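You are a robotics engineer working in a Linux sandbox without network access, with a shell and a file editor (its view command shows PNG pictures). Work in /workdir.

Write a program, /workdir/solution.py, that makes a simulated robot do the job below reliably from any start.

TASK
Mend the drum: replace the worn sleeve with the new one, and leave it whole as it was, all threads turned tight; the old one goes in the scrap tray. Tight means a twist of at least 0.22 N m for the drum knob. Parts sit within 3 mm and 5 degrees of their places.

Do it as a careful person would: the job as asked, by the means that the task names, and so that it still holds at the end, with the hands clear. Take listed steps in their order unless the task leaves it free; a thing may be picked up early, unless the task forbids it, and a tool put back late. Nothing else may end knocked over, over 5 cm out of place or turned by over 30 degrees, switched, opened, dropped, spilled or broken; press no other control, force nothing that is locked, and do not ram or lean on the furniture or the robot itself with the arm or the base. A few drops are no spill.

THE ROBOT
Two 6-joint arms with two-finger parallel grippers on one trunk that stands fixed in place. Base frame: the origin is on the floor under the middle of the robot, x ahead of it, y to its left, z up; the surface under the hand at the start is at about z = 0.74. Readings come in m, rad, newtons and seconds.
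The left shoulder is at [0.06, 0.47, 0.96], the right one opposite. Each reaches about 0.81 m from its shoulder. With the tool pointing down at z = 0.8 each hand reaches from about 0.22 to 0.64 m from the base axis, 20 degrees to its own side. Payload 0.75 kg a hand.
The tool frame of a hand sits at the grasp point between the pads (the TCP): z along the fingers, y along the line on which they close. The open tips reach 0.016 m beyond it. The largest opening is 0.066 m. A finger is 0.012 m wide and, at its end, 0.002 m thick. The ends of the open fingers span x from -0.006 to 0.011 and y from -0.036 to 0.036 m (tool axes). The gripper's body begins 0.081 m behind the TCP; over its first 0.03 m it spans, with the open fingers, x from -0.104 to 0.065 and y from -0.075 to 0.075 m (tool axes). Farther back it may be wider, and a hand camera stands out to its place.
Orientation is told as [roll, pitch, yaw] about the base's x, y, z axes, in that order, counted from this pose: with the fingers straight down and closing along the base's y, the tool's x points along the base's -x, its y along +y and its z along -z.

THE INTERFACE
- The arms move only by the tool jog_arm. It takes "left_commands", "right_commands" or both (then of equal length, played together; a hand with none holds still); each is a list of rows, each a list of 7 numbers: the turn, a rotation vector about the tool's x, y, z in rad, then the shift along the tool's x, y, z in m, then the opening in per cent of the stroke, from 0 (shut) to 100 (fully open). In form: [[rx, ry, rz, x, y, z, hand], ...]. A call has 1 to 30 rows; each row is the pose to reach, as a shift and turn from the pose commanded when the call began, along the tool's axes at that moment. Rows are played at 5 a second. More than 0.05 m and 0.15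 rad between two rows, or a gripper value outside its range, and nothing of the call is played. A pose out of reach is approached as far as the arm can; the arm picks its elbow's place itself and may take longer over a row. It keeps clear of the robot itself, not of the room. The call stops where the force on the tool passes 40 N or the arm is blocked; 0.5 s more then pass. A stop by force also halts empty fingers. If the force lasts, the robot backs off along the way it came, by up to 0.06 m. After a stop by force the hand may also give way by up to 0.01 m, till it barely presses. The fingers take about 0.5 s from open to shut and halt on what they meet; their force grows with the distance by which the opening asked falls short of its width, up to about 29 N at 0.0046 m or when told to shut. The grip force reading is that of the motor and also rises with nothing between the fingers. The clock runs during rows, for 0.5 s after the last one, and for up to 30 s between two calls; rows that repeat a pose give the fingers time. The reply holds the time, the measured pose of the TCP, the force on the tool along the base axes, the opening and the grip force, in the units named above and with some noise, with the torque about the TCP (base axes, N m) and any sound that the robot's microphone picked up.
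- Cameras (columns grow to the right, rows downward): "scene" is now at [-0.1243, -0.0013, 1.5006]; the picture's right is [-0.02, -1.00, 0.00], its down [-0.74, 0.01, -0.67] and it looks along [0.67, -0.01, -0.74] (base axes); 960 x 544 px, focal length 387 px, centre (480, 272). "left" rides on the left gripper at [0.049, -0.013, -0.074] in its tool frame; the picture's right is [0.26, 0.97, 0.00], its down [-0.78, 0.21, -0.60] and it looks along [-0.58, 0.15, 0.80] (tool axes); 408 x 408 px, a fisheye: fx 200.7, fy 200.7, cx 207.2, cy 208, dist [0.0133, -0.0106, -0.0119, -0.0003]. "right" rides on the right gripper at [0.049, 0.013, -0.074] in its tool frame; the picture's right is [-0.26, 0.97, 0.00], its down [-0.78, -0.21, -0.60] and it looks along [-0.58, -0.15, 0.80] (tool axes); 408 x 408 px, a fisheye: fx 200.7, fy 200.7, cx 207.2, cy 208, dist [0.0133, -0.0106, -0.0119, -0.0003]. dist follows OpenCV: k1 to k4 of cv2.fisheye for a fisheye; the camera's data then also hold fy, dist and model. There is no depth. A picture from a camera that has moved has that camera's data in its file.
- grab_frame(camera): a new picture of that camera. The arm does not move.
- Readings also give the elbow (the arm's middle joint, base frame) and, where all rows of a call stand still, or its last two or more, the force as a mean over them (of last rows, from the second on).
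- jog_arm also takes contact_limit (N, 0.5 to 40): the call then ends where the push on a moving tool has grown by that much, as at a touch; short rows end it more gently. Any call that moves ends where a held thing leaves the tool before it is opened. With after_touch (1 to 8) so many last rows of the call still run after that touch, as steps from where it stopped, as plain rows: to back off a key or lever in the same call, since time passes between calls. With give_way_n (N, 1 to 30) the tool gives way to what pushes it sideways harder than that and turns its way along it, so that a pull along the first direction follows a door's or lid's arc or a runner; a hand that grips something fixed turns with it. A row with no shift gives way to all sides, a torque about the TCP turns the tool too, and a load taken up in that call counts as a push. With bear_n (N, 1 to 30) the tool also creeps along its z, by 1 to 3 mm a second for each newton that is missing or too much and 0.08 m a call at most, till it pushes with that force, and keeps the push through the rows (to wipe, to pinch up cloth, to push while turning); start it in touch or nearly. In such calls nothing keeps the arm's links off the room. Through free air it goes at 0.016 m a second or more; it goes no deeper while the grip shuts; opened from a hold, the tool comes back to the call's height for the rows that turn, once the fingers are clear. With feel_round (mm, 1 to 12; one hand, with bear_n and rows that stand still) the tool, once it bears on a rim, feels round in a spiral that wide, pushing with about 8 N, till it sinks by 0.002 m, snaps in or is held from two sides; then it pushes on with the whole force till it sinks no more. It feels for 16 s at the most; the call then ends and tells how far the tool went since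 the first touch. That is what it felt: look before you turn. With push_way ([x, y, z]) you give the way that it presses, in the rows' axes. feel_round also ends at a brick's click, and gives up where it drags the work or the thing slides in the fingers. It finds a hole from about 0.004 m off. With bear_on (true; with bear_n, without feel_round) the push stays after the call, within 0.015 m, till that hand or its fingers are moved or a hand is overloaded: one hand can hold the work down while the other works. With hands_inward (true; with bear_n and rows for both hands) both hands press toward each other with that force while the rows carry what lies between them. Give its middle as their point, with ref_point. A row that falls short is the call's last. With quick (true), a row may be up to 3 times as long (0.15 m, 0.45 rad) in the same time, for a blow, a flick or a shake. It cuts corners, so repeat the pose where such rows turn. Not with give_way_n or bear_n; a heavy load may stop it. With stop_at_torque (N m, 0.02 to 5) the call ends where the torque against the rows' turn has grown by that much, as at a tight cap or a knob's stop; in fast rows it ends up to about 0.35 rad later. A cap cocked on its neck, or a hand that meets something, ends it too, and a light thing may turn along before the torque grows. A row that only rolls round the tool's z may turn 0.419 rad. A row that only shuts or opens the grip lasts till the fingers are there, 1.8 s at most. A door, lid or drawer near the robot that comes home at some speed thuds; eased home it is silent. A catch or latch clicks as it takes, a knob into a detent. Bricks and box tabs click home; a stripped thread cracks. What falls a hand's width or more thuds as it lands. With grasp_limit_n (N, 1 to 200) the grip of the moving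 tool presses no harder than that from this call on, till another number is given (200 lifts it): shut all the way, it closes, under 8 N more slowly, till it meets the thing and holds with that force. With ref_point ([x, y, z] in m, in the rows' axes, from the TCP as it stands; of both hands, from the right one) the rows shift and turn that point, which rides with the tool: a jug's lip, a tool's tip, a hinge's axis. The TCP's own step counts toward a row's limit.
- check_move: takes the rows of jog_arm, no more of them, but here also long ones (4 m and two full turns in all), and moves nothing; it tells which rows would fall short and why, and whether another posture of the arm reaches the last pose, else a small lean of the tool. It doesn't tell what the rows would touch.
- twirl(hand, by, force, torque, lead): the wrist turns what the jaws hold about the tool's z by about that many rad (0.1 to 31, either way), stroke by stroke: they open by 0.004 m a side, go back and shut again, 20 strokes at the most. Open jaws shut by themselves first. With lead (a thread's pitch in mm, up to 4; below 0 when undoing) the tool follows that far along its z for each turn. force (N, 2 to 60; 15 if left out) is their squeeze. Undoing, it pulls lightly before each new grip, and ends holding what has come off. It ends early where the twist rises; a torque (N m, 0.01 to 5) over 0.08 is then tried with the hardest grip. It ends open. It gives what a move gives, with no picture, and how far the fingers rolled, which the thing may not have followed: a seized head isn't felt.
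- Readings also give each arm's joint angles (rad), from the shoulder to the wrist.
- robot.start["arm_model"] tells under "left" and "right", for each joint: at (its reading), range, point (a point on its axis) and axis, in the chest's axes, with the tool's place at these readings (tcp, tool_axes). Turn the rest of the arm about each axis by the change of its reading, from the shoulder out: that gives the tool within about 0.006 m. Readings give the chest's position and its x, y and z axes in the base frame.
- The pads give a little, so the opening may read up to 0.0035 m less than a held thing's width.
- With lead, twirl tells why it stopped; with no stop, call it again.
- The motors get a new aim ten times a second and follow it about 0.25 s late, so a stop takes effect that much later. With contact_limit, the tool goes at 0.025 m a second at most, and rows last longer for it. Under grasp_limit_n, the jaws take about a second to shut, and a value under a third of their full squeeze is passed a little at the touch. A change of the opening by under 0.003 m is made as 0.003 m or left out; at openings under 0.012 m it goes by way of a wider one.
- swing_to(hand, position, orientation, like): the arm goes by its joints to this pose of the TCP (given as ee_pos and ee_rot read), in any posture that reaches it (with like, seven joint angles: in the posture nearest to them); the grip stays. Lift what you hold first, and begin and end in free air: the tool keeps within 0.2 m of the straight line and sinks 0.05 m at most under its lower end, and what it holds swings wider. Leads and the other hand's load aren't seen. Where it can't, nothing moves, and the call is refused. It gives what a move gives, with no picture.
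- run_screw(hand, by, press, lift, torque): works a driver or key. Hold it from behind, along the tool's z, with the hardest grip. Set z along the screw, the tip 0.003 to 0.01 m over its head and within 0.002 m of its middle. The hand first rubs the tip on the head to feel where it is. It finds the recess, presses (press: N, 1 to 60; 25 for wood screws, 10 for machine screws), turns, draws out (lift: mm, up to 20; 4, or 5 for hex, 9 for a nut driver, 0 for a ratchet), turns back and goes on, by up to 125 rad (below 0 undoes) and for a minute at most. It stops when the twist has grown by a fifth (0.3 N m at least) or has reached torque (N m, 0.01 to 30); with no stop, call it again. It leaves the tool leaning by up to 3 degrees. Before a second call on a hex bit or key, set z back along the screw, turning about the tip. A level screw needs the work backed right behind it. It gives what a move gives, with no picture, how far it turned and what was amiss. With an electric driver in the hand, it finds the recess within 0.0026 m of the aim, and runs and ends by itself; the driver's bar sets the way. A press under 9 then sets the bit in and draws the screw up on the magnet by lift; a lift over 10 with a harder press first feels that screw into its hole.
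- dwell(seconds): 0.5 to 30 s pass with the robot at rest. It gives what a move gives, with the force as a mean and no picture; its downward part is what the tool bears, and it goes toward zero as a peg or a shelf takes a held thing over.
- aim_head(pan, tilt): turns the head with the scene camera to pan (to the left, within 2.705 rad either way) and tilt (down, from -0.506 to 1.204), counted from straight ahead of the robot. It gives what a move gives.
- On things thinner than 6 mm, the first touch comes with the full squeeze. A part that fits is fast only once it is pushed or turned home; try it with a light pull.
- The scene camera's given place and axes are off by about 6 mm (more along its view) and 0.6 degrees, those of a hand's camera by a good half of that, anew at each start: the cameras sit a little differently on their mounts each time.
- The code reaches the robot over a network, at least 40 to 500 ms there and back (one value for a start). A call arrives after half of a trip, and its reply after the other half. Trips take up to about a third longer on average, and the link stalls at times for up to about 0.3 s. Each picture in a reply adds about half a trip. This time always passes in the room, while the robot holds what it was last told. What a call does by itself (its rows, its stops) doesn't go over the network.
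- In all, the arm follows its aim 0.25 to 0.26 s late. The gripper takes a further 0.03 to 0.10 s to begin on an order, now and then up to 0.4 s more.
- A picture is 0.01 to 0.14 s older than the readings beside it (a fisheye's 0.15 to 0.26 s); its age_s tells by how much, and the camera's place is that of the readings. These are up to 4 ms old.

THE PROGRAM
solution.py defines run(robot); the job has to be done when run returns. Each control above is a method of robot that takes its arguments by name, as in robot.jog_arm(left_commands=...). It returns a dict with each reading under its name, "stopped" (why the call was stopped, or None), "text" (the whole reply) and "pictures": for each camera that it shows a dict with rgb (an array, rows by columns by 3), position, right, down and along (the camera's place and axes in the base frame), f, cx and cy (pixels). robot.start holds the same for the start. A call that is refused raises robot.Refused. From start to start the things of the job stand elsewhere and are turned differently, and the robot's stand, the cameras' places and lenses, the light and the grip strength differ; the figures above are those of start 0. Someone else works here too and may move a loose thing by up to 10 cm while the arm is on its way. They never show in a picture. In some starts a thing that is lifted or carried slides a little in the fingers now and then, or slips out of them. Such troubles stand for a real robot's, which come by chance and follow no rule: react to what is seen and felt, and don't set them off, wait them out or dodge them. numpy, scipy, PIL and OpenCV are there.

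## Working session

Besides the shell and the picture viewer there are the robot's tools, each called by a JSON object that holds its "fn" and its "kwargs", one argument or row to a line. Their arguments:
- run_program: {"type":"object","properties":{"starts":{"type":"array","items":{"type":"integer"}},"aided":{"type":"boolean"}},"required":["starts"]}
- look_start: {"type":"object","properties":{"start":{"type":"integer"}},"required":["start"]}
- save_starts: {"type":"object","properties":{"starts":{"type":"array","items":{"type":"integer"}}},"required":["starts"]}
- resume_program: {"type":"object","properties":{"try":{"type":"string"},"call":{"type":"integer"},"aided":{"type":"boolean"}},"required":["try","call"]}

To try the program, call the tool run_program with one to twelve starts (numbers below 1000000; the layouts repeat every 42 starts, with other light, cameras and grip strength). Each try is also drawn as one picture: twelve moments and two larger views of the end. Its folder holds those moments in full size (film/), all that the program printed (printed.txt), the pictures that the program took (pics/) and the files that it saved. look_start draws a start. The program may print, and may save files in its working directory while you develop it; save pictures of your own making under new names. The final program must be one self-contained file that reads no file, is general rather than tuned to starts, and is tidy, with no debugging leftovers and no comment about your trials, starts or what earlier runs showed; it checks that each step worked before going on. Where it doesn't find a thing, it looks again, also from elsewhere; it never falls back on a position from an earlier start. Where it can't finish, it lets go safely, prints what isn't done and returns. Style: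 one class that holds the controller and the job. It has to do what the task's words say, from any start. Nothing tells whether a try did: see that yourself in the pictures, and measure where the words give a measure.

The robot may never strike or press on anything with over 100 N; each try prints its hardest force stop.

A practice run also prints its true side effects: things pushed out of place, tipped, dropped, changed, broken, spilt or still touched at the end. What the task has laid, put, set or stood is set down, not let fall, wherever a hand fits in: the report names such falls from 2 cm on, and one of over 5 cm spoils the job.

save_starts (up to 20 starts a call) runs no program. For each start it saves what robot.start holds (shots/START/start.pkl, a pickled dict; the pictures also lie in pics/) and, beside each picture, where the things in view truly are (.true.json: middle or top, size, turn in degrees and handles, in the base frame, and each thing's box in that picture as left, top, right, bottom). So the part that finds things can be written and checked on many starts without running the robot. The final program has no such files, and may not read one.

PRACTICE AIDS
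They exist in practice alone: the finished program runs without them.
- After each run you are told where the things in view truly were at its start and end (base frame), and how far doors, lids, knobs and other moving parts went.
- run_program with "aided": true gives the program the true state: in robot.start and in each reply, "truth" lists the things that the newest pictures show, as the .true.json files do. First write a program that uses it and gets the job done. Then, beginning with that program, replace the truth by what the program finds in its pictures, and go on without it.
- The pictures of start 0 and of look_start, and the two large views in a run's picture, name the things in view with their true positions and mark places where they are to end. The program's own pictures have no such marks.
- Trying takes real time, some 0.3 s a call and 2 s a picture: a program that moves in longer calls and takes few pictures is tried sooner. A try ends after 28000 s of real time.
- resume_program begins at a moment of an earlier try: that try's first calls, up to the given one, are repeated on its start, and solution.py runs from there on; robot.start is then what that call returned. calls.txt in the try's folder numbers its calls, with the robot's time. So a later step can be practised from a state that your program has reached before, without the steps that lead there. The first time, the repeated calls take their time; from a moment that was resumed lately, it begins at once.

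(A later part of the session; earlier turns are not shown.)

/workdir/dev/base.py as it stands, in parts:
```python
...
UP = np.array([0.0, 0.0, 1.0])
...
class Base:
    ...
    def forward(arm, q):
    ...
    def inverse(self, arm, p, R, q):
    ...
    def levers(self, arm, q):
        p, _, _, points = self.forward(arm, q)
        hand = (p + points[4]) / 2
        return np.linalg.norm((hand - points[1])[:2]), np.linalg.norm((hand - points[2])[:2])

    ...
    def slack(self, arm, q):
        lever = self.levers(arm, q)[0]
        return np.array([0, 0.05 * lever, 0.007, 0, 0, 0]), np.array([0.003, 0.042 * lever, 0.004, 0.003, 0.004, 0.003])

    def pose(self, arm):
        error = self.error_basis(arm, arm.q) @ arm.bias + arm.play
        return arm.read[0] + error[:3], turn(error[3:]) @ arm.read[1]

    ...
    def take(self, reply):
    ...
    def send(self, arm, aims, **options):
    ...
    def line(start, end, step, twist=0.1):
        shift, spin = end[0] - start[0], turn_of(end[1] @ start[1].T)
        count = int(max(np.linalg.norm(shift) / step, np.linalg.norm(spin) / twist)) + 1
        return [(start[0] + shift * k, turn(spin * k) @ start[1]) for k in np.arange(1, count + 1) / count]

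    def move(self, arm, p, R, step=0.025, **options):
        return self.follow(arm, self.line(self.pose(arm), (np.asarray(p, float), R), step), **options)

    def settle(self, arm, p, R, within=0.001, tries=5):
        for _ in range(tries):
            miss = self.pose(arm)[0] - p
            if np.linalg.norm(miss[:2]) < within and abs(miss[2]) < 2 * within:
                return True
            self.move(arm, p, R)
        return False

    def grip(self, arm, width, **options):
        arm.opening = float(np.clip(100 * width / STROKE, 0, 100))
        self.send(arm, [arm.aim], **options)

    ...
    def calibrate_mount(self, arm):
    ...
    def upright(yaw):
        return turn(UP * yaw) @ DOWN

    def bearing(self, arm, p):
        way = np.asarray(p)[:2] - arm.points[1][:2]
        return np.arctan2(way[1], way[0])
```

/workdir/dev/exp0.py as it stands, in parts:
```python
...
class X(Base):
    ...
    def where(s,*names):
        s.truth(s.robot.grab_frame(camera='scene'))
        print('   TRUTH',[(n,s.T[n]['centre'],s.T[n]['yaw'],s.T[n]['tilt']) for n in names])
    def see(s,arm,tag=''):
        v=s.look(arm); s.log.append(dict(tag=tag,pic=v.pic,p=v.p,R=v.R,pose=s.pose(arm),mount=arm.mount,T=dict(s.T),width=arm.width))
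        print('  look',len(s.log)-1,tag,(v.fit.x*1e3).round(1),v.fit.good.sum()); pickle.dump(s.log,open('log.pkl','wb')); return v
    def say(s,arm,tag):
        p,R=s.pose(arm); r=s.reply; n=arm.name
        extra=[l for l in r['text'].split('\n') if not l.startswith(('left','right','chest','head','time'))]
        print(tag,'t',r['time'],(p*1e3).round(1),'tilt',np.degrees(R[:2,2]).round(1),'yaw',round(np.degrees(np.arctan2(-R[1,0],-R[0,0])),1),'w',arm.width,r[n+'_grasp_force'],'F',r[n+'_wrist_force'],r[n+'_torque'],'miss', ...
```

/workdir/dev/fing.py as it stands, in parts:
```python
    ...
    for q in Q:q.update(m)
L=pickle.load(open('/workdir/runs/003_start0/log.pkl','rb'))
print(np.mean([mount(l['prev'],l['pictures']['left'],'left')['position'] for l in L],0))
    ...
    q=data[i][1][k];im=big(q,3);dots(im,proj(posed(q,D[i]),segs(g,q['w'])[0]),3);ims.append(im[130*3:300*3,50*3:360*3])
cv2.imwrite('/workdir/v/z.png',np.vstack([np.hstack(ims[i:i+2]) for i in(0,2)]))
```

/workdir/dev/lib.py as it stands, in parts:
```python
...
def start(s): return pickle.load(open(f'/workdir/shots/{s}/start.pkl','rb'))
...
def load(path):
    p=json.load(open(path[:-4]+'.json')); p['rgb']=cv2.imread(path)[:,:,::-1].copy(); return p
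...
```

{"fn": "run_program", "kwargs": {
  "starts": [0],
  "aided": true
}}

```text
start 0: the program ran to its end; ended at 255 s after 31 calls; force stops 0; side effects: none; picture: runs/005_start0/film.png
truly, at the start (base frame, m): drum setting post middle [0.355, 0.092, 0.816], turned -106.0 degrees; wide steel flange middle [0.355, 0.092, 0.779], turned -106.0 degrees; new sleeve middle [0.487, 0.281, 0.769], turned -104.0 degrees; blue fine sleeve middle [0.355, 0.092, 0.839], turned -106.0 degrees; thick alloy flange middle [0.355, 0.092, 0.864], turned -106.0 degrees; drum knob middle [0.355, 0.092, 0.88], turned -106.0 degrees; worn sleeve middle [0.355, 0.092, 0.801], turned -106.0 degrees; scrap tray top [0.486, -0.165, 0.754], turned -88.0 degrees; scrap tray middle [0.486, -0.165, 0.764], turned -88.0 degrees; sanding drum parts board middle [0.416, 0.082, 0.745], turned -88.0 degrees
truly, at the end (base frame, m): drum setting post middle [0.355, 0.093, 0.816], turned -105.0 degrees; wide steel flange middle [0.355, 0.093, 0.779], turned -96.0 degrees; new sleeve middle [0.487, 0.281, 0.769], turned -104.0 degrees; blue fine sleeve middle [0.355, 0.093, 0.839], turned -97.0 degrees; thick alloy flange middle [0.355, 0.093, 0.864], turned -63.0 degrees; drum knob middle [0.355, 0.093, 0.882], turned 66.0 degrees; worn sleeve middle [0.355, 0.093, 0.801], turned -98.0 degrees; scrap tray top [0.486, -0.165, 0.754], turned -88.0 degrees; sanding drum parts board middle [0.416, 0.083, 0.745], turned -88.0 degrees; scrap tray middle [0.486, -0.165, 0.764], turned -88.0 degrees
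 0.092, 0.88], -106.0, 0), ('drum setting post', [0.355, 0.092, 0.816], -106.0, 0)]
twirl t 54.7 [354.6  92.6 897.7] tilt [-0.3  0.1] yaw 93.4 w 0.0409 22.6 F [2.2, -3.7, 4.1] [-0.04, 0.32, -0.02] miss [-1. -5.  4. -1. -2.  1.] ['fingers rolled: -3.089', 'strokes: 5', 'stopped: the arm has no room for the strokes']
   TRUTH [('drum knob', [0.355, 0.093, 0.881], 63.0, 0), ('drum setting post', [0.355, 0.093, 0.816], -106.0, 0)]
  look 5  [-0.4 -1.  -0.7  0.7 -0.9  5. ] 69
twirl t 128.5 [353.9  93.9 897.6] tilt [-0.3  0.5] yaw 97.1 w 0.0619 0.0 F [2.5, -3.9, 0.9] [0.14, 0.23, 0.03] miss [-1. -5.  4. -1. -2.  1.] ['fingers rolled: -5.76', 'strokes: 6']
   TRUTH [('drum knob', [0.355, 0.093, 0.882], 34.0, 0), ('drum setting post', [0.355, 0.093, 0.816], -105.0, 0)]
  look 6  [-0.3 -0.3 -0.2 -1.3  0.9  0.8] 79
twirl t 192.3 [354.4  92.7 909. ] tilt [-2.  1.] yaw 97.4 w 0.0655 0.1 F [0.4, 0.1, -1.7] [-0.37, -0.24, 0.04] miss [-1. -5.  4. -1. -2.  1.] ['stopped: the force on the tool changed by as much as was asked; the commanded pose is now the measured one', 'fingers rolled: -0.803', 'strokes: 3']
   TRUTH [('drum knob', [0.355, 0.093, 0.882], 34.0, 0), ('drum setting post', [0.355, 0.093, 0.816], -105.0, 0)]
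  look 7  [ 0.2 -0.3 -0.1 -1.  -0.6 -0.5] 80
twirl t 247.9 [354.6  92.  929.4] tilt [-3.1  1.7] yaw 33.6 w 0.0658 0.0 F [-0.8, 1.9, -1.8] [-0.37, -0.2, 0.05] miss [-1. -5.  4. -1. -2.  1.] ['stopped: the force on the tool changed by as much as was asked; the commanded pose is now the measured one', 'fingers rolled: -0.716', 'strokes: 2']
   TRUTH [('drum knob', [0.355, 0.093, 0.882], 66.0, 0), ('drum setting post', [0.355, 0.093, 0.816], -105.0, 0)]
  look 8  [ 0.4 -0.1 -0.3 -1.7  0.8 -1.6] 91
twirl t 252.1 [354.9  92.  929.1] tilt [-3.2  1.7] yaw 33.5 w 0.0 13.4 F [-1.5, 2.8, -2.2] [-0.32, -0.14, 0.05] miss [-1. -5.  4. -1. -2.  1.] ['fingers rolled: 0.0', 'strokes: 0', 'stopped: the jaws are shut, and hold nothing']
   TRUTH [('drum knob', [0.355, 0.093, 0.882], 66.0, 0), ('drum setting post', [0.355, 0.093, 0.816], -105.0, 0)]
  look 9  [ 0.1 -0.  -0.3 -0.6 -0.4 -1.6] 68
twirl t 254.8 [354.8  92.  929.2] tilt [-3.2  1.7] yaw 33.5 w 0.0 13.5 F [-1.3, 0.8, -2.2] [-0.31, -0.13, 0.03] miss [-1. -5.  4. -1. -2.  1.] ['fingers rolled: 0.0', 'strokes: 0', 'stopped: the jaws are shut, and hold nothing']
   TRUTH [('drum knob', [0.355, 0.093, 0.882], 66.0, 0), ('drum setting post', [0.355, 0.093, 0.816], -105.0, 0)]
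  look 10  [ 0.1 -0.1 -0.2 -0.7 -0.4 -1.4] 68
```

```bash
cd /workdir; head -12 runs/005_start0/printed.txt; ls runs/005_start0/pics/*left.png | xargs -n1 basename | tr '\n' ' '; cat > dev/mont.py <<'E'
import sys,cv2,numpy as np,pickle
# mont.py dir cols scale n1 n2 ...   (indices in log.pkl)
d=sys.argv[1];cols=int(sys.argv[2]);k=float(sys.argv[3]);ims=[]
L=pickle.load(open(d+'/log.pkl','rb'))
for n in sys.argv[4:]:
    im=L[int(n)]['pic']['rgb'][:,:,::-1]
    if k>=2: im=im[40:290,90:330]
    im=cv2.resize(im,None,fx=k,fy=k,interpolation=cv2.INTER_CUBIC); cv2.putText(im,n+' '+L[int(n)]['tag'],(5,25),0,0.8,(0,255,255),2); ims.append(im)
while len(ims)%cols: ims.append(ims[0]*0)
cv2.imwrite('/workdir/v/z.png',np.vstack([np.hstack(ims[i:i+cols]) for i in range(0,len(ims),cols)]))
E
python3 dev/mont.py runs/005_start0 3 2 2 3 4 5 6 7
```

```text
mount [ 0.7 -0.4  1.2 -2.5  1.4 -1. ] 1.0
  look 0  [ -1.8  -4.8   3.9   0.9 -40.7 -56.6] 128
park t 4.0 [ 350.2 -398.  1079.4] tilt [ 0.2 -0.4] yaw -0.1 w 0.0661 0.0 F [14.4, 5.0, 8.3] [-0.1, 0.37, -0.03] miss [11.  1.  1. -8. -3. 13.] 
above t 6.2 [353.2  95.8 976.4] tilt [-0.2  0.4] yaw -45.9 w 0.0661 0.1 F [-12.6, 17.4, -4.4] [0.39, 0.17, 0.01] miss [ -2.  -9.  26.  -1. -10.   0.] 
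  look 1  [ 0.6  0.8 -1.4 -0.4  3.1  4.9] 111
above t 8.9 [354.6  91.5 923.4] tilt [-0.1 -0.2] yaw -46.0 w 0.0661 0.1 F [14.8, -20.1, 0.6] [0.41, 0.19, -0.04] miss [-0.  1.  4.  3. -6. -1.] 
  look 2  [ 0.9  0.2 -1.4 -0.8 -0.2 -2.2] 85
at t 10.4 [355.3  92.6 894.2] tilt [ 0.2 -0.1] yaw -45.9 w 0.0661 0.0 F [3.6, -2.6, 6.7] [0.24, 0.31, 0.0] miss [-1. -5.  4. -1. -2.  1.] 
  look 3  [-0.3  0.3 -0.3 -0.9 -1.1 -1.3] 78
grip t 12.2 [354.5  93.1 893.2] tilt [0.4 0. ] yaw -45.9 w 0.0353 28.9 F [4.1, -6.2, 6.8] [0.21, -0.01, -0.01] miss [-1. -5.  4. -1. -2.  1.] 
  look 4  [-0.1  0.1 -0.7 -1.5  0.6 -0.6] 74
   TRUTH [('drum knob', [0.355, 0.092, 0.88], -106.0, 0), ('drum setting post', [0.355, 0.092, 0.816], -106.0, 0)]
000_left.png 001_left.png 002_left.png 006_left.png 009_left.png 011_left.png 014_left.png 019_left.png 023_left.png 027_left.png 031_left.png 034_left.png 037_left.png 
```

View /workdir/v/z.png

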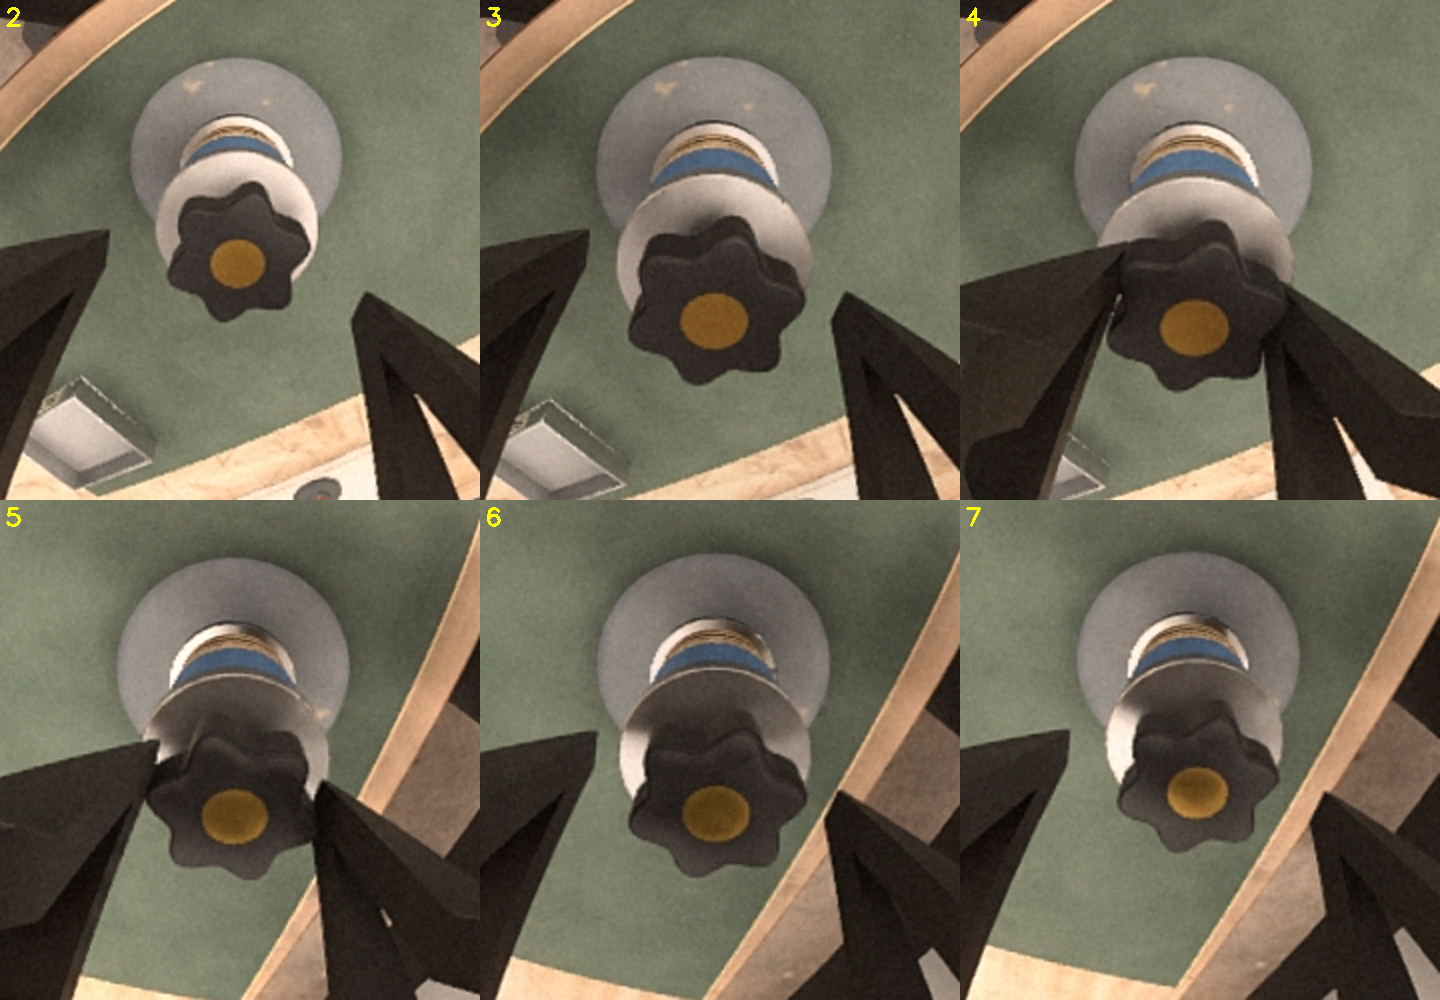

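```bash
cd /workdir; cat >> dev/exp0.py <<'E'
    def roll(s,arm,angle,step=0.4,**o):
        n=int(abs(angle)/step)+1
        r=s.take(s.robot.jog_arm(**{arm.name+'_commands':[[0,0,-angle*(i+1)/n,0,0,0,arm.opening] for i in range(n)]},**o))
        if r['stopped']: arm.aim=arm.q-s.slack(arm,arm.q)[0]
        else: arm.aim=arm.aim+np.eye(6)[5]*angle*(1 if arm.name=='left' else -1)
E
cat > /tmp/e.py <<'E'
def run(robot):
    s=X(robot); L=s.arms['left']; Rr=s.arms['right']
    s.calibrate_mount(L); s.see(L)
    s.move(Rr,[0.35,-0.4,1.08],s.upright(0)); s.say(Rr,'park')
    k=np.array(s.T['drum knob']['centre']); ky=np.radians(s.T['drum knob']['yaw'])
    b=s.bearing(L,k); y0=b-2.35; yaw=y0+(ky-y0+np.pi/6)%(np.pi/3)-np.pi/6; R=s.upright(yaw)
    at=lambda z,c=k:np.array([c[0],c[1],z])
    s.move(L,at(.98),s.upright(b)); s.see(L)
    s.move(L,at(.95),R); s.say(L,'above'); s.see(L)
    s.settle(L,at(.92),R); s.say(L,'above'); s.see(L)
    z=.891
    for i in range(10):
        s.settle(L,at(z),R); s.say(L,'at')
        s.grip(L,0); s.say(L,'grip')
        if i==0:
            s.roll(L,0.19,0.1); s.say(L,'crack'); s.roll(L,4.0)
        else: s.roll(L,4.19)
        s.say(L,'rolled')
        p,R1=s.pose(L); s.move(L,p+UP*.01,R1,step=.004,free=False); s.say(L,'pulled'); s.where('drum knob','drum setting post')
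        if s.pose(L)[0][2]>p[2]+.005: break
        s.move(L,p-UP*.001,R1,free=False)
        s.grip(L,.058); s.say(L,'open'); s.roll(L,-4.19); z+=.001
    s.see(L,'off'); s.move(L,at(.93),s.pose(L)[1],step=.01); s.see(L,'knob up'); s.roll(L,-L.q[5]); s.see(L,'knob up')
    spots={'drum knob':(.31,.22),'thick alloy flange':(.40,.22),'blue fine sleeve':(.35,.32),'worn sleeve':(.48,.15)}
    def lay(n,z):
        c=spots[n]; R=s.upright(s.bearing(L,c)); s.move(L,at(.94,c),R); s.move(L,at(z+.03,c),R); s.see(L,'over mat'); s.move(L,at(z-.004,c),R,step=.006,free=False); s.say(L,'down'); s.where(n)
        s.grip(L,.066); s.say(L,'open'); s.move(L,at(z+.05,c),R,step=.01); s.see(L,n); s.move(L,at(.95,c),R); s.where(n)
    lay('drum knob',.772)
    R=s.upright(b)
    for n,z,z0 in(('thick alloy flange',.875,.859),('blue fine sleeve',.850,.82),('worn sleeve',.813,.782)):
        s.move(L,at(.95),R); s.settle(L,at(.91),R); s.see(L,'before '+n); s.move(L,at(z),R,step=.01); s.settle(L,at(z),R); s.say(L,'at'); s.grip(L,0,grasp_limit_n=15); s.say(L,'grip'); s.see(L,'gripped')
        s.move(L,at(z+.03),R,step=.006,free=False); s.say(L,'lift'); s.move(L,at(.93),R,step=.01,free=False); s.say(L,'lift'); s.see(L,'lifted'); s.where(n,'drum setting post')
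        lay(n,z-z0+.75)
    s.move(L,at(.95),R); s.see(L,'bare'); s.settle(L,at(.91),R); s.see(L,'bare'); s.where(*s.T)
    print(s.T)
E
cat dev/base.py dev/exp0.py /tmp/e.py > solution.py
```

```text
(no output)
```

{"fn": "run_program", "kwargs": {
  "starts": [0],
  "aided": true
}}

```text
start 0: the program crashed; ended at 265 s after 209 calls; force stops 3, the hardest at 43 N; side effects: none; picture: runs/006_start0/film.png
truly, at the start (base frame, m): drum setting post middle [0.355, 0.092, 0.816], turned -106.0 degrees; wide steel flange middle [0.355, 0.092, 0.779], turned -106.0 degrees; new sleeve middle [0.487, 0.281, 0.769], turned -104.0 degrees; blue fine sleeve middle [0.355, 0.092, 0.839], turned -106.0 degrees; thick alloy flange middle [0.355, 0.092, 0.864], turned -106.0 degrees; drum knob middle [0.355, 0.092, 0.88], turned -106.0 degrees; worn sleeve middle [0.355, 0.092, 0.801], turned -106.0 degrees; scrap tray top [0.486, -0.165, 0.754], turned -88.0 degrees; scrap tray middle [0.486, -0.165, 0.764], turned -88.0 degrees; sanding drum parts board middle [0.416, 0.082, 0.745], turned -88.0 degrees
truly, at the end (base frame, m): drum setting post middle [0.326, 0.118, 0.816], turned -172.0 degrees; wide steel flange middle [0.326, 0.118, 0.779], turned -133.0 degrees; new sleeve middle [0.487, 0.281, 0.769], turned -104.0 degrees; blue fine sleeve middle [0.326, 0.118, 0.839], turned -97.0 degrees; thick alloy flange middle [0.326, 0.118, 0.864], turned 27.0 degrees; drum knob middle [0.326, 0.118, 0.885], turned 29.0 degrees; worn sleeve middle [0.325, 0.118, 0.801], turned -105.0 degrees; scrap tray top [0.486, -0.165, 0.754], turned -88.0 degrees; sanding drum parts board middle [0.416, 0.083, 0.745], turned -88.0 degrees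; scrap tray middle [0.486, -0.165, 0.764], turned -88.0 degrees
 -0.3  1.   2.  -0.3] 76
at t 237.0 [359.   88.7 825. ] tilt [ 1.  -1.3] yaw -52.2 w 0.0655 0.0 F [3.3, 1.5, 30.2] [-0.11, 0.72, -0.01] miss [ -2. -22.  -5.   0.  -2.  -6.] ['stops so far: 3, the hardest at 43 N']
grip t 239.5 [354.1  81.1 824.9] tilt [ 1.2 -1.9] yaw -52.4 w 0.0381 15.1 F [-8.0, 5.1, 22.6] [0.41, 0.05, 0.16] miss [ -2. -22.  -5.   0.  -2.  -6.] ['stops so far: 3, the hardest at 43 N']
  look 20 gripped [-0.2 -0.   0.1 -0.2  0.3 -0.4] 19
lift t 241.4 [346.4  88.  827.5] tilt [-0.8  0.5] yaw -52.2 w 0.0381 14.9 F [-2.9, -6.3, -4.4] [0.04, -0.46, 0.11] miss [ 17.  28.   8.   7. -19.  11.] ['stops so far: 3, the hardest at 43 N']
lift t 244.3 [345.9  91.  868.7] tilt [-2.2  2.3] yaw -52.1 w 0.0077 4.7 F [3.1, -2.5, -1.3] [0.32, 0.31, -0.01] miss [ 17.  28.   8.   7. -19.  11.] ['stops so far: 3, the hardest at 43 N', 'stopped in row 8 (left hand): the held thing left the tool; the commanded pose is now the measured one']
  look 21 lifted [-0.1  0.1 -0.4  1.3  0.7  0.3] 72
   TRUTH [('worn sleeve', [0.325, 0.12, 0.803], -106.0, 2), ('drum setting post', [0.325, 0.119, 0.818], -172.0, 2)]
  look 22 over mat [ 0.8 -0.2  1.   0.4 -1.7 -0.3] 29
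down t 251.0 [480.7 149.9 775.9] tilt [ 0.2 -0.2] yaw -37.1 w 0.0 22.5 F [4.4, -3.2, 5.4] [0.29, 0.3, -0.1] miss [-1.  1.  1.  1. -7.  2.] ['stops so far: 3, the hardest at 43 N']
   TRUTH [('worn sleeve', [0.325, 0.118, 0.801], -105.0, 0)]
open t 252.5 [479.9 149.5 774.3] tilt [ 0.1 -0.3] yaw -37.5 w 0.0661 0.1 F [-2.1, 1.3, 3.9] [-0.13, -0.35, 0.01] miss [-1.  1.  1.  1. -7.  2.] ['stops so far: 3, the hardest at 43 N']
  look 23 worn sleeve [ 0.4 -0.1  0.5  0.8 -1.  -0.8] 34
   TRUTH [('worn sleeve', [0.325, 0.118, 0.801], -105.0, 0)]
  look 24 bare [ 0.3 -0.1  0.2 -0.8 -1.9  0.2] 91
  look 25 bare [ 0.3  0.   0.   0.8 -1.3 -1. ] 74
Traceback (most recent call last):
  File "solution.py", line 348, in run
    s.move(L,at(.95),R); s.see(L,'bare'); s.settle(L,at(.91),R); s.see(L,'bare'); s.where(*s.T)
                                                                                  ~~~~~~~^^^^^^
  File "solution.py", line 302, in where
    print('   TRUTH',[(n,s.T[n]['centre'],s.T[n]['yaw'],s.T[n]['tilt']) for n in names])
                                          ~~~~~~^^^^^^^
KeyError: 'yaw'
```

```bash
cd /workdir; cat runs/006_start0/printed.txt | cut -c1-260
```

```text
mount [ 0.7 -0.4  1.2 -2.5  1.4 -1. ] 1.0
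  look 0  [ -1.8  -4.8   3.9   0.9 -40.7 -56.6] 128
park t 4.0 [ 349.6 -398.1 1079.8] tilt [ 0.2 -0.4] yaw -0.1 w 0.0661 0.0 F [14.3, 5.0, 8.3] [-0.1, 0.37, -0.03] miss [12. -1.  1. -8. -2. 13.] 
  look 1  [ 1.2  0.8 -1.9 -3.3  1.4  3.1] 103
above t 11.5 [356.9  88.2 952.3] tilt [ 0.1 -0.5] yaw -166.2 w 0.0661 0.1 F [-1.8, 0.2, 4.6] [0.14, -0.07, -0.04] miss [  0.   8. -21.   3.   5.  -3.] 
  look 2  [-1.1  0.4 -1.2  0.6 -2.3 -0.8] 76
above t 12.8 [355.2  91.9 920.8] tilt [ 0.  -0.2] yaw -165.9 w 0.0661 0.0 F [1.9, -4.5, 6.9] [0.23, 0.35, -0.01] miss [-1. -2. -0.  2. -1. -0.] 
  look 3  [-0.4  0.3 -0.1 -0.   0.3 -1.3] 42
at t 17.0 [354.8  91.8 890.7] tilt [0.2 0.1] yaw -166.0 w 0.0661 0.1 F [1.5, -0.4, -6.6] [0.27, 0.3, -0.01] miss [ 2.  0.  1. -3. -2.  4.] 
grip t 18.6 [355.4  91.7 892. ] tilt [0.5 0. ] yaw -165.8 w 0.0353 29.0 F [-5.1, 7.9, -7.7] [-0.37, -0.33, -0.02] miss [ 2.  0.  1. -3. -2.  4.] 
crack t 19.6 [354.4  91.  892. ] tilt [0.4 0. ] yaw -155.6 w 0.0353 29.4 F [-0.2, 0.1, -6.0] [0.19, 0.2, -0.09] miss [ 2.  0.  1. -3. -2.  4.] 
rolled t 22.5 [355.3  90.3 892.9] tilt [ 0.6 -0.1] yaw 73.1 w 0.0353 29.1 F [3.6, -3.4, -3.1] [0.42, 0.25, -0.13] miss [ 2.  0.  1. -3. -2.  4.] 
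pulled t 23.8 [352.3  94.  892.9] tilt [-0.3  1. ] yaw 73.5 w 0.0353 28.4 F [-10.2, 11.3, -16.3] [-0.32, -0.25, 0.04] miss [-0. 12. 14.  1. -1.  6.] 
   TRUTH [('drum knob', [0.354, 0.095, 0.882], 134.0, 1), ('drum setting post', [0.353, 0.095, 0.817], 28.0, 1)]
open t 26.0 [355.4  90.  893.1] tilt [ 0.6 -0.2] yaw 73.1 w 0.0584 0.0 F [6.4, -8.8, -3.1] [0.39, 0.26, 0.0] miss [-0. -1. -2.  1.  4. -0.] 
at t 31.0 [354.7  92.2 891.9] tilt [-0.   0.1] yaw -166.0 w 0.0584 0.0 F [2.4, -3.3, 3.3] [0.14, -0.01, -0.02] miss [ 1.  0.  0. -1.  2.  2.] 
grip t 32.1 [354.9  91.1 892.2] tilt [-0.1 -0.2] yaw -166.1 w 0.0353 29.5 F [-4.0, 2.6, 1.6] [0.22, -0.04, -0.04] miss [ 1.  0.  0. -1.  2.  2.] 
rolled t 35.0 [357.4  93.5 892.3] tilt [-0.1 -0. ] yaw 73.6 w 0.0353 29.2 F [-4.7, 5.4, 5.2] [-0.52, -0.5, -0.07] miss [ 1.  0.  0. -1.  2.  2.] 
pulled t 36.5 [354.9  95.  892.6] tilt [-0.7  0.6] yaw 73.6 w 0.0353 28.7 F [-2.4, 1.3, -19.6] [-0.48, -0.44, 0.03] miss [  1.  11.  15.   2. -12.   1.] 
   TRUTH [('drum knob', [0.356, 0.094, 0.882], 14.0, 0), ('drum setting post', [0.356, 0.094, 0.816], 29.0, 0)]
open t 38.7 [357.3  93.3 892.8] tilt [ 0.1 -0.2] yaw 73.4 w 0.0584 0.1 F [12.5, -14.5, -1.6] [0.26, 0.37, 0.02] miss [ 1. -4.  2.  2. 12. -2.] 
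at t 43.6 [354.3  91.4 892.5] tilt [-0.   0.1] yaw -165.6 w 0.0584 0.1 F [-13.3, 16.6, -1.6] [-0.4, -0.22, 0.01] miss [ 2.  1. -1. -1.  0. 10.] 
grip t 44.6 [354.1  93.1 891.8] tilt [-0.3  0.6] yaw -165.8 w 0.0353 28.8 F [-13.9, 18.4, 0.2] [-0.52, -0.42, 0.09] miss [ 2.  1. -1. -1.  0. 10.] 
rolled t 47.5 [355.3  95.1 891.6] tilt [-0.4  1. ] yaw 73.7 w 0.0353 29.3 F [-4.2, 9.2, 7.9] [-0.32, -0.06, -0.05] miss [ 2.  1. -1. -1.  0. 10.] 
pulled t 49.0 [351.5  98.2 892.4] tilt [-1.6  2. ] yaw 73.5 w 0.0353 29.0 F [-8.5, 11.2, -22.3] [-0.36, -0.37, 0.03] miss [ 0. 13. 11.  6.  3. -5.] 
   TRUTH [('drum knob', [0.353, 0.097, 0.883], -107.0, 0), ('drum setting post', [0.352, 0.097, 0.816], 25.0, 0)]
open t 51.2 [355.5  94.3 892.3] tilt [-0.3  0.7] yaw 73.5 w 0.0584 0.2 F [11.1, -13.0, -2.5] [0.28, 0.35, 0.02] miss [ 0. -1. -4.  7. 27. -4.] 
at t 55.0 [355.5  92.4 892.7] tilt [-0.3  0.2] yaw -166.1 w 0.0584 0.3 F [8.4, -9.0, -3.7] [0.37, 0.19, -0.11] miss [-2.  6. -6.  1.  6. -3.] 
grip t 56.5 [355.9  93.4 894.3] tilt [-0.2  0.3] yaw -166.1 w 0.0357 28.5 F [2.8, -1.0, -0.3] [-0.26, -0.39, -0.05] miss [-2.  6. -6.  1.  6. -3.] 
rolled t 59.4 [347.7  84.5 896. ] tilt [-0.6 -1. ] yaw 72.6 w 0.0357 28.8 F [1.7, -8.7, -0.1] [0.27, 0.26, -0.07] miss [-2.  6. -6.  1.  6. -3.] 
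pulled t 60.7 [345.4  86.8 897.2] tilt [-1.4 -0.3] yaw 72.5 w 0.0353 29.1 F [-5.0, 3.1, -19.8] [-0.33, -0.39, -0.04] miss [-0. 11. 13.  3. -6. -4.] 
   TRUTH [('drum knob', [0.348, 0.09, 0.887], 131.0, 3), ('drum setting post', [0.347, 0.086, 0.819], 39.0, 3)]
open t 63.1 [346.9  84.  894.1] tilt [-0.8 -1.2] yaw 72.6 w 0.0584 0.1 F [-5.9, 5.3, -0.6] [-0.4, -0.17, 0.05] miss [ 6. -1.  4.  9. -7. -2.] 
at t 67.0 [355.1  92.8 895.3] tilt [-0.3 -0.2] yaw -165.9 w 0.0584 0.1 F [-0.7, -0.2, -9.0] [-0.38, -0.19, 0.01] miss [-3. -2.  2.  6.  0. -4.] 
grip t 68.6 [357.3  91.6 898.3] tilt [ 0.3 -0.7] yaw -165.7 w 0.0343 28.7 F [1.3, -3.3, -4.1] [-0.12, -0.23, 0.09] miss [-3. -2.  2.  6.  0. -4.] 
rolled t 71.5 [348.7  83.1 906.1] tilt [ 0.2 -1.7] yaw 72.5 w 0.0339 28.2 F [-1.5, -6.9, -3.0] [0.26, 0.35, -0.1] miss [-3. -2.  2.  6.  0. -4.] 
pulled t 72.8 [345.8  83.4 906.8] tilt [-0.2 -1.2] yaw 72.5 w 0.0339 27.6 F [-3.7, 2.0, -20.7] [-0.53, -0.22, 0.02] miss [  4.  10.  15.   0. -14.   4.] 
   TRUTH [('drum knob', [0.351, 0.097, 0.892], 14.0, 8), ('drum setting post', [0.351, 0.087, 0.824], 56.0, 8)]
open t 75.2 [347.4  82.5 903.8] tilt [ 0.3 -1.8] yaw 72.3 w 0.0581 0.1 F [-7.3, 8.9, -0.6] [-0.37, -0.23, 0.11] miss [ 11.  -1.   6.  12. -17.   3.] 
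at t 80.7 [355.5  91.3 896.8] tilt [-0.  0.] yaw -166.0 w 0.0588 2.2 F [-8.3, 4.7, 1.8] [-0.05, 0.16, 0.01] miss [-0.  2. -7.  0.  5. -1.] 
grip t 82.3 [357.6  89.2 898.3] tilt [ 0.4 -0.4] yaw -166.0 w 0.036 29.0 F [-7.7, 5.5, -0.6] [-0.27, -0.21, 0.12] miss [-0.  2. -7.  0.  5. -1.] 
rolled t 85.1 [364.9  94.9 895.3] tilt [0.7 0.4] yaw 73.2 w 0.0357 28.4 F [12.7, -11.7, 6.5] [0.48, 0.47, -0.19] miss [-0.  2. -7.  0.  5. -1.] 
pulled t 86.6 [361.9  98.6 896.2] tilt [-0.2  1.4] yaw 73.7 w 0.0357 29.1 F [-12.5, 14.8, -22.6] [-0.54, -0.13, 0.06] miss [ 0. 10. 15. -0. -1. 10.] 
   TRUTH [('drum knob', [0.365, 0.109, 0.887], -94.0, 1), ('drum setting post', [0.364, 0.11, 0.817], 87.0, 1)]
open t 89.0 [365.7  94.1 893.8] tilt [0.8 0.2] yaw 73.4 w 0.0577 0.1 F [-3.9, 4.4, 2.9] [-0.08, -0.01, 0.04] miss [ 0. -2. -2. -1. 25. 12.] 
at t 96.7 [354.8  91.4 895.8] tilt [-0.1  0. ] yaw -166.1 w 0.0577 0.1 F [9.4, -11.7, -20.1] [-0.89, -0.16, 0.11] miss [ 0.  3. -1.  1. -1. -1.] 
grip t 98.3 [355.8  93.3 898.9] tilt [0.2 0.1] yaw -166.1 w 0.0367 29.1 F [15.8, -17.3, -5.0] [0.07, 0.43, 0.0] miss [ 0.  3. -1.  1. -1. -1.] 
rolled t 101.3 [354.3  93.7 898.2] tilt [0.1 0.3] yaw 73.6 w 0.0353 24.4 F [13.2, -14.2, -6.5] [0.39, 0.56, -0.07] miss [ 0.  3. -1.  1. -1. -1.] 
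pulled t 102.6 [350.8  96.3 900.3] tilt [-0.8  1.5] yaw 74.0 w 0.0353 24.3 F [-1.9, 2.2, -20.8] [0.01, 0.04, -0.02] miss [ 3. 12.  8. -1.  6. 10.] 
   TRUTH [('drum knob', [0.351, 0.091, 0.893], -44.0, 5), ('drum setting post', [0.357, 0.092, 0.824], -97.0, 5)]
open t 104.8 [352.4  93.6 896.8] tilt [-0.1  0.5] yaw 73.4 w 0.0581 0.1 F [8.7, -10.4, -16.3] [0.15, 0.63, 0.02] miss [ 2.  0. -2.  3.  5. -0.] 
at t 112.4 [352.   87.6 907.7] tilt [ 0.2 -1. ] yaw -165.6 w 0.0588 1.7 F [-1.6, -2.6, 4.9] [-0.01, -0.22, 0.15] miss [ -1. -17.  -7.   0.   3.   1.] ['stops so far: 1, the hardest at 43 N', 'stopped in row 1 (left hand): the force on the tool passed its limit
grip t 113.7 [355.7  89.3 909.5] tilt [ 0.7 -1.1] yaw -166.0 w 0.0 21.8 F [0.5, -1.6, 1.9] [0.14, 0.28, 0.0] miss [ -1. -17.  -7.   0.   3.   1.] ['stops so far: 1, the hardest at 43 N']
rolled t 116.6 [356.9  89.5 909.5] tilt [ 0.9 -1.1] yaw 73.3 w 0.0 21.9 F [5.5, -9.1, 3.4] [0.38, 0.17, -0.05] miss [ -1. -17.  -7.   0.   3.   1.] ['stops so far: 1, the hardest at 43 N']
pulled t 117.8 [357.   91.2 914.5] tilt [ 0.8 -0.7] yaw 73.0 w 0.0 21.9 F [-3.2, 1.0, -9.7] [-0.38, -0.19, 0.04] miss [-2.  5.  9. -2. -8. -6.] ['stops so far: 1, the hardest at 43 N']
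   TRUTH [('drum knob', [0.327, 0.104, 0.885], -165.0, 0), ('drum setting post', [0.327, 0.104, 0.816], -179.0, 0)]
open t 120.5 [367.9  90.2 910.5] tilt [ 2.3 -2.2] yaw 73.8 w 0.0567 0.1 F [8.7, -5.1, 8.7] [0.15, 0.3, 0.07] miss [-4.  7. -7. -3.  0. -8.] ['stops so far: 1, the hardest at 43 N']
at t 128.4 [358.2  89.1 909.1] tilt [ 1.  -1.3] yaw -166.2 w 0.0567 0.0 F [5.1, -19.2, 30.9] [0.76, -0.25, 0.08] miss [ -2. -16.  -7.   0.  -6.  -4.] ['stops so far: 2, the hardest at 43 N']
grip t 129.7 [364.9 107.6 881.9] tilt [-0.6  2.7] yaw -165.0 w 0.0 22.9 F [5.1, -2.4, 7.0] [-0.38, -0.14, 0.02] miss [ -2. -16.  -7.   0.  -6.  -4.] ['stops so far: 2, the hardest at 43 N']
rolled t 132.6 [370.3 116.  877.4] tilt [-1.   3.6] yaw 75.3 w 0.0 22.5 F [7.7, 0.8, 6.9] [0.28, 0.27, -0.04] miss [ -2. -16.  -7.   0.  -6.  -4.] ['stops so far: 2, the hardest at 43 N']
pulled t 134.1 [370.3 131.5 871.2] tilt [-2.6  6.1] yaw 76.2 w 0.0 22.6 F [-10.5, 10.5, -1.4] [-0.4, -0.2, 0.06] miss [-18.  18.  30. -10.   3.   4.] ['stops so far: 2, the hardest at 43 N']
   TRUTH [('drum knob', [0.332, 0.103, 0.885], -127.0, 0), ('drum setting post', [0.332, 0.103, 0.816], -174.0, 0)]
open t 136.7 [377.2 133.8 864.8] tilt [-1.8  5.8] yaw 76.0 w 0.0577 0.0 F [-0.5, 5.4, 3.7] [-0.27, 0.15, -0.12] miss [-24.  12.  23. -14.  10.   0.] ['stops so far: 2, the hardest at 43 N']
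at t 143.7 [355.8  92.3 901. ] tilt [-0.  0.] yaw -166.0 w 0.0577 0.5 F [9.6, -8.2, -7.3] [-0.2, -0.27, -0.05] miss [-2.  0. -4.  0.  5. -2.] ['stops so far: 2, the hardest at 43 N']
grip t 144.9 [356.4  92.3 903.6] tilt [ 0.1 -0.4] yaw -165.6 w 0.0 22.8 F [4.3, -2.0, -6.8] [-0.36, -0.2, 0.0] miss [-2.  0. -4.  0.  5. -2.] ['stops so far: 2, the hardest at 43 N']
rolled t 147.8 [354.3  89.9 905.3] tilt [ 0.1 -0.7] yaw 73.7 w 0.0 22.8 F [6.2, -7.0, -3.8] [-0.09, -0.08, 0.02] miss [-2.  0. -4.  0.  5. -2.] ['stops so far: 2, the hardest at 43 N']
pulled t 149.1 [353.3  90.2 914.8] tilt [ 0.  -0.7] yaw 74.0 w 0.0 22.2 F [-0.4, 1.1, -10.0] [-0.3, -0.32, 0.02] miss [ 1. -3.  6.  1. -4.  6.] ['stops so far: 2, the hardest at 43 N']
   TRUTH [('drum knob', [0.333, 0.105, 0.885], 0.0, 0), ('drum setting post', [0.333, 0.105, 0.816], -172.0, 0)]
  look 4 off [ 0.1  0.  -0.3 -0.2  0.5  0.6] 47
  look 5 knob up [-0.  -0.  -0.4  0.3  1.4  1. ] 52
  look 6 knob up [ 0.7  0.6 -0.6 -0.8  1.9 11.7] 74
  look 7 over mat [-1.  -1.1 -0.7  0.7  1.1 -5.2] 73
down t 159.0 [308.3 221.2 767.5] tilt [-0.5  0.6] yaw -44.7 w 0.0 22.5 F [-10.2, 9.9, 9.3] [0.2, 0.34, 0.06] miss [ 2.  3. -3. -4. 14. 10.] ['stops so far: 2, the hardest at 43 N']
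   TRUTH [('drum knob', [0.333, 0.105, 0.885], 0.0, 0)]
open t 160.6 [311.9 220.8 767.8] tilt [0.1 0.2] yaw -44.5 w 0.0661 0.0 F [-6.3, 5.8, 4.8] [0.12, 0.05, -0.13] miss [ 2.  3. -3. -4. 14. 10.] ['stops so far: 2, the hardest at 43 N']
  look 8 drum knob [ 0.7 -1.  -1.1  1.2  3.  -2.4] 67
   TRUTH [('drum knob', [0.333, 0.105, 0.885], 0.0, 0)]
  look 9 before thick alloy flange [ 0.1  0.   0.   0.  -0.2 -1.2] 75
at t 173.9 [354.4  92.8 874.1] tilt [ 0.2 -0.4] yaw -51.7 w 0.0661 0.1 F [11.9, -15.5, -3.9] [0.11, -0.05, -0.07] miss [ -1.  -7.  15.   2. -15.   4.] ['stops so far: 2, the hardest at 43 N']
grip t 175.8 [348.2  86.1 875.3] tilt [-0.2 -1.3] yaw -51.6 w 0.0403 8.5 F [5.3, -14.2, -0.2] [-0.01, 0.2, 0.15] miss [ -1.  -7.  15.   2. -15.   4.] ['stops so far: 2, the hardest at 43 N']
  look 10 gripped [ 0.  -0.  -0.2  0.3  0.8 -0.3] 65
lift t 178.2 [348.5  85.1 897.8] tilt [-0.5 -0.5] yaw -52.1 w 0.0129 6.4 F [-2.1, -1.3, -3.8] [0.4, 0.08, -0.08] miss [ -1.  -7.  15.   2. -15.   4.] ['stops so far: 2, the hardest at 43 N', 'stopped in row 6 (left hand): the held thing left the tool; the comm
lift t 179.7 [356.5  96.4 925. ] tilt [-0.2  0.8] yaw -52.1 w 0.0 22.1 F [-1.8, 1.3, -9.4] [-0.29, -0.34, 0.02] miss [-6.  5.  8. -6.  0. -6.] ['stops so far: 2, the hardest at 43 N']
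  look 11 lifted [ 0.1  0.2 -0.2 -0.4 -0.5 -1.4] 77
   TRUTH [('thick alloy flange', [0.333, 0.106, 0.864], -44.0, 0), ('drum setting post', [0.333, 0.106, 0.816], -171.0, 0)]
  look 12 over mat [ 0.3 -0.3  0.4  0.  -1.6 -0.4] 16
down t 186.6 [399.7 220.4 767.2] tilt [0.2 0. ] yaw -36.3 w 0.0 22.6 F [1.3, 1.3, 18.4] [0.38, 0.62, 0.03] miss [  1. -14.   5.  -3.   7.   3.] ['stops so far: 2, the hardest at 43 N']
   TRUTH [('thick alloy flange', [0.333, 0.106, 0.864], -44.0, 0)]
open t 188.1 [409.7 231.7 767.6] tilt [1.  0.3] yaw -36.0 w 0.064 0.1 F [2.1, 13.8, 16.6] [-0.06, 0.35, -0.31] miss [  1. -14.   5.  -3.   7.   3.] ['stops so far: 2, the hardest at 43 N']
  look 13 thick alloy flange [ 0.1 -0.6 -0.3 -1.1  0.2 -0.8] 48
   TRUTH [('thick alloy flange', [0.333, 0.106, 0.864], -44.0, 0)]
  look 14 before blue fine sleeve [ 0.2  0.1 -0.2 -0.2 -0.4  0.3] 75
at t 202.0 [354.8  91.1 849.7] tilt [ 0.2 -0.1] yaw -51.9 w 0.0658 0.1 F [2.0, -2.4, 5.8] [0.35, 0.17, -0.02] miss [ 2.  0.  0. -1. -4.  4.] ['stops so far: 2, the hardest at 43 N']
grip t 204.1 [349.2  84.4 849.1] tilt [-0.2 -1. ] yaw -52.2 w 0.0385 13.2 F [-1.0, -4.2, 3.4] [0.14, 0.03, 0.16] miss [ 2.  0.  0. -1. -4.  4.] ['stops so far: 2, the hardest at 43 N']
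  look 15 gripped [ 0.  -0.  -0.3  0.1  1.  -0.9] 45
lift t 207.7 [353.3  89.4 877.5] tilt [-0.1 -0.3] yaw -52.4 w 0.0 22.0 F [0.3, 1.6, -2.2] [0.3, 0.25, -0.03] miss [ 2.  0.  0. -1. -4.  4.] ['stops so far: 2, the hardest at 43 N', 'stopped in row 7 (left hand): the held thing left the tool; the commanded pose
lift t 209.6 [352.6  93.2 923.9] tilt [-0.6  0.7] yaw -52.3 w 0.0 22.6 F [-1.7, 1.2, -9.7] [-0.32, -0.24, 0.02] miss [ 2.  8.  7.  0.  1. -2.] ['stops so far: 2, the hardest at 43 N']
  look 16 lifted [ 0.2  0.1 -0.1  0.  -0.9 -1.3] 76
   TRUTH [('blue fine sleeve', [0.335, 0.107, 0.839], -96.0, 0), ('drum setting post', [0.334, 0.107, 0.816], -170.0, 0)]
  look 17 over mat [-0.4  0.3  0.7 -0.5  0.1 -0.3] 54
down t 216.8 [350.4 320.4 776.5] tilt [0.2 0.1] yaw -27.3 w 0.0 23.0 F [3.5, -3.1, 7.7] [0.22, 0.31, -0.11] miss [ 1. -2.  1. -6. -1.  6.] ['stops so far: 2, the hardest at 43 N']
   TRUTH [('blue fine sleeve', [0.335, 0.107, 0.839], -96.0, 0)]
open t 218.4 [350.4 320.5 775.7] tilt [0.1 0.2] yaw -27.3 w 0.0655 0.0 F [1.3, -1.8, 6.1] [0.03, 0.08, 0.05] miss [ 1. -2.  1. -6. -1.  6.] ['stops so far: 2, the hardest at 43 N']
  look 18 blue fine sleeve [-0.1  0.1 -0.4  0.6  0.6 -0.2] 70
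   TRUTH [('blue fine sleeve', [0.335, 0.107, 0.839], -96.0, 0)]
  look 19 before worn sleeve [-0.2  0.  -0.3  1.   2.  -0.3] 76
at t 237.0 [359.   88.7 825. ] tilt [ 1.  -1.3] yaw -52.2 w 0.0655 0.0 F [3.3, 1.5, 30.2] [-0.11, 0.72, -0.01] miss [ -2. -22.  -5.   0.  -2.  -6.] ['stops so far: 3, the hardest at 43 N']
grip t 239.5 [354.1  81.1 824.9] tilt [ 1.2 -1.9] yaw -52.4 w 0.0381 15.1 F [-8.0, 5.1, 22.6] [0.41, 0.05, 0.16] miss [ -2. -22.  -5.   0.  -2.  -6.] ['stops so far: 3, the hardest at 43 N']
  look 20 gripped [-0.2 -0.   0.1 -0.2  0.3 -0.4] 19
lift t 241.4 [346.4  88.  827.5] tilt [-0.8  0.5] yaw -52.2 w 0.0381 14.9 F [-2.9, -6.3, -4.4] [0.04, -0.46, 0.11] miss [ 17.  28.   8.   7. -19.  11.] ['stops so far: 3, the hardest at 43 N']
lift t 244.3 [345.9  91.  868.7] tilt [-2.2  2.3] yaw -52.1 w 0.0077 4.7 F [3.1, -2.5, -1.3] [0.32, 0.31, -0.01] miss [ 17.  28.   8.   7. -19.  11.] ['stops so far: 3, the hardest at 43 N', 'stopped in row 8 (left hand): the held thing left the tool; the comm
  look 21 lifted [-0.1  0.1 -0.4  1.3  0.7  0.3] 72
   TRUTH [('worn sleeve', [0.325, 0.12, 0.803], -106.0, 2), ('drum setting post', [0.325, 0.119, 0.818], -172.0, 2)]
  look 22 over mat [ 0.8 -0.2  1.   0.4 -1.7 -0.3] 29
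down t 251.0 [480.7 149.9 775.9] tilt [ 0.2 -0.2] yaw -37.1 w 0.0 22.5 F [4.4, -3.2, 5.4] [0.29, 0.3, -0.1] miss [-1.  1.  1.  1. -7.  2.] ['stops so far: 3, the hardest at 43 N']
   TRUTH [('worn sleeve', [0.325, 0.118, 0.801], -105.0, 0)]
open t 252.5 [479.9 149.5 774.3] tilt [ 0.1 -0.3] yaw -37.5 w 0.0661 0.1 F [-2.1, 1.3, 3.9] [-0.13, -0.35, 0.01] miss [-1.  1.  1.  1. -7.  2.] ['stops so far: 3, the hardest at 43 N']
  look 23 worn sleeve [ 0.4 -0.1  0.5  0.8 -1.  -0.8] 34
   TRUTH [('worn sleeve', [0.325, 0.118, 0.801], -105.0, 0)]
  look 24 bare [ 0.3 -0.1  0.2 -0.8 -1.9  0.2] 91
  look 25 bare [ 0.3  0.   0.   0.8 -1.3 -1. ] 74
Traceback (most recent call last):
  File "solution.py", line 348, in run
    s.move(L,at(.95),R); s.see(L,'bare'); s.settle(L,at(.91),R); s.see(L,'bare'); s.where(*s.T)
                                                                                  ~~~~~~~^^^^^^
  File "solution.py", line 302, in where
    print('   TRUTH',[(n,s.T[n]['centre'],s.T[n]['yaw'],s.T[n]['tilt']) for n in names])
                                          ~~~~~~^^^^^^^
KeyError: 'yaw'
```

```bash
cd /workdir; cat > /tmp/e.py <<'E'
def run(robot):
    s=X(robot); rng=np.random.default_rng(int(robot.start['left_ee_pos'][0]*1e4)); out=[]
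    for name,other,sg in(('left','right',1),('right','left',-1)):
        A=s.arms[name]; B=s.arms[other]
        s.move(B,[0.3,-0.5*sg,1.08],s.upright(0))
        p=np.array([.35,.25*sg,1.02]); s.take(robot.swing_to(hand=name,position=p.tolist(),orientation=[0,0,0])); R=s.upright(0)
        A.aim=s.inverse(A,p,R,A.q)
        def go(p1,R1,step,rest=0):
            q=A.aim;aims=[];q0=A.q;a0=A.aim
            for pp,RR in s.line(s.forward(A,q)[:2],(p1,R1),step): q=s.inverse(A,pp,RR,q);aims.append(q)
            ok=s.send(A,aims[-30:]+aims[-1:]*rest); out.append((name,q0,A.q,a0,aims[-1],len(aims),rest,ok,s.levers(A,A.q),s.reply[name+'_wrist_force'],s.reply[name+'_torque']))
            return ok
        for i in range(9):
            r=rng.uniform(.3,.56);b=rng.uniform(-.9,0)*sg; p=np.array([.06+r*np.cos(b),.47*sg+r*np.sin(b),.985]);R=s.upright(b)
            go(p,R,.03); go(p,R,.03,2)
            for dz,st in((-.04,.012),(.0,.012),(-.03,.005),(-.035,.005),(-.04,.005),(-.045,.005),(-.01,.005),(-.005,.005),(0,.005)): go(p+UP*dz,R,st)
    pickle.dump(out,open('log.pkl','wb'))
E
cat dev/base.py dev/exp0.py /tmp/e.py > solution.py
```

```text
(no output)
```

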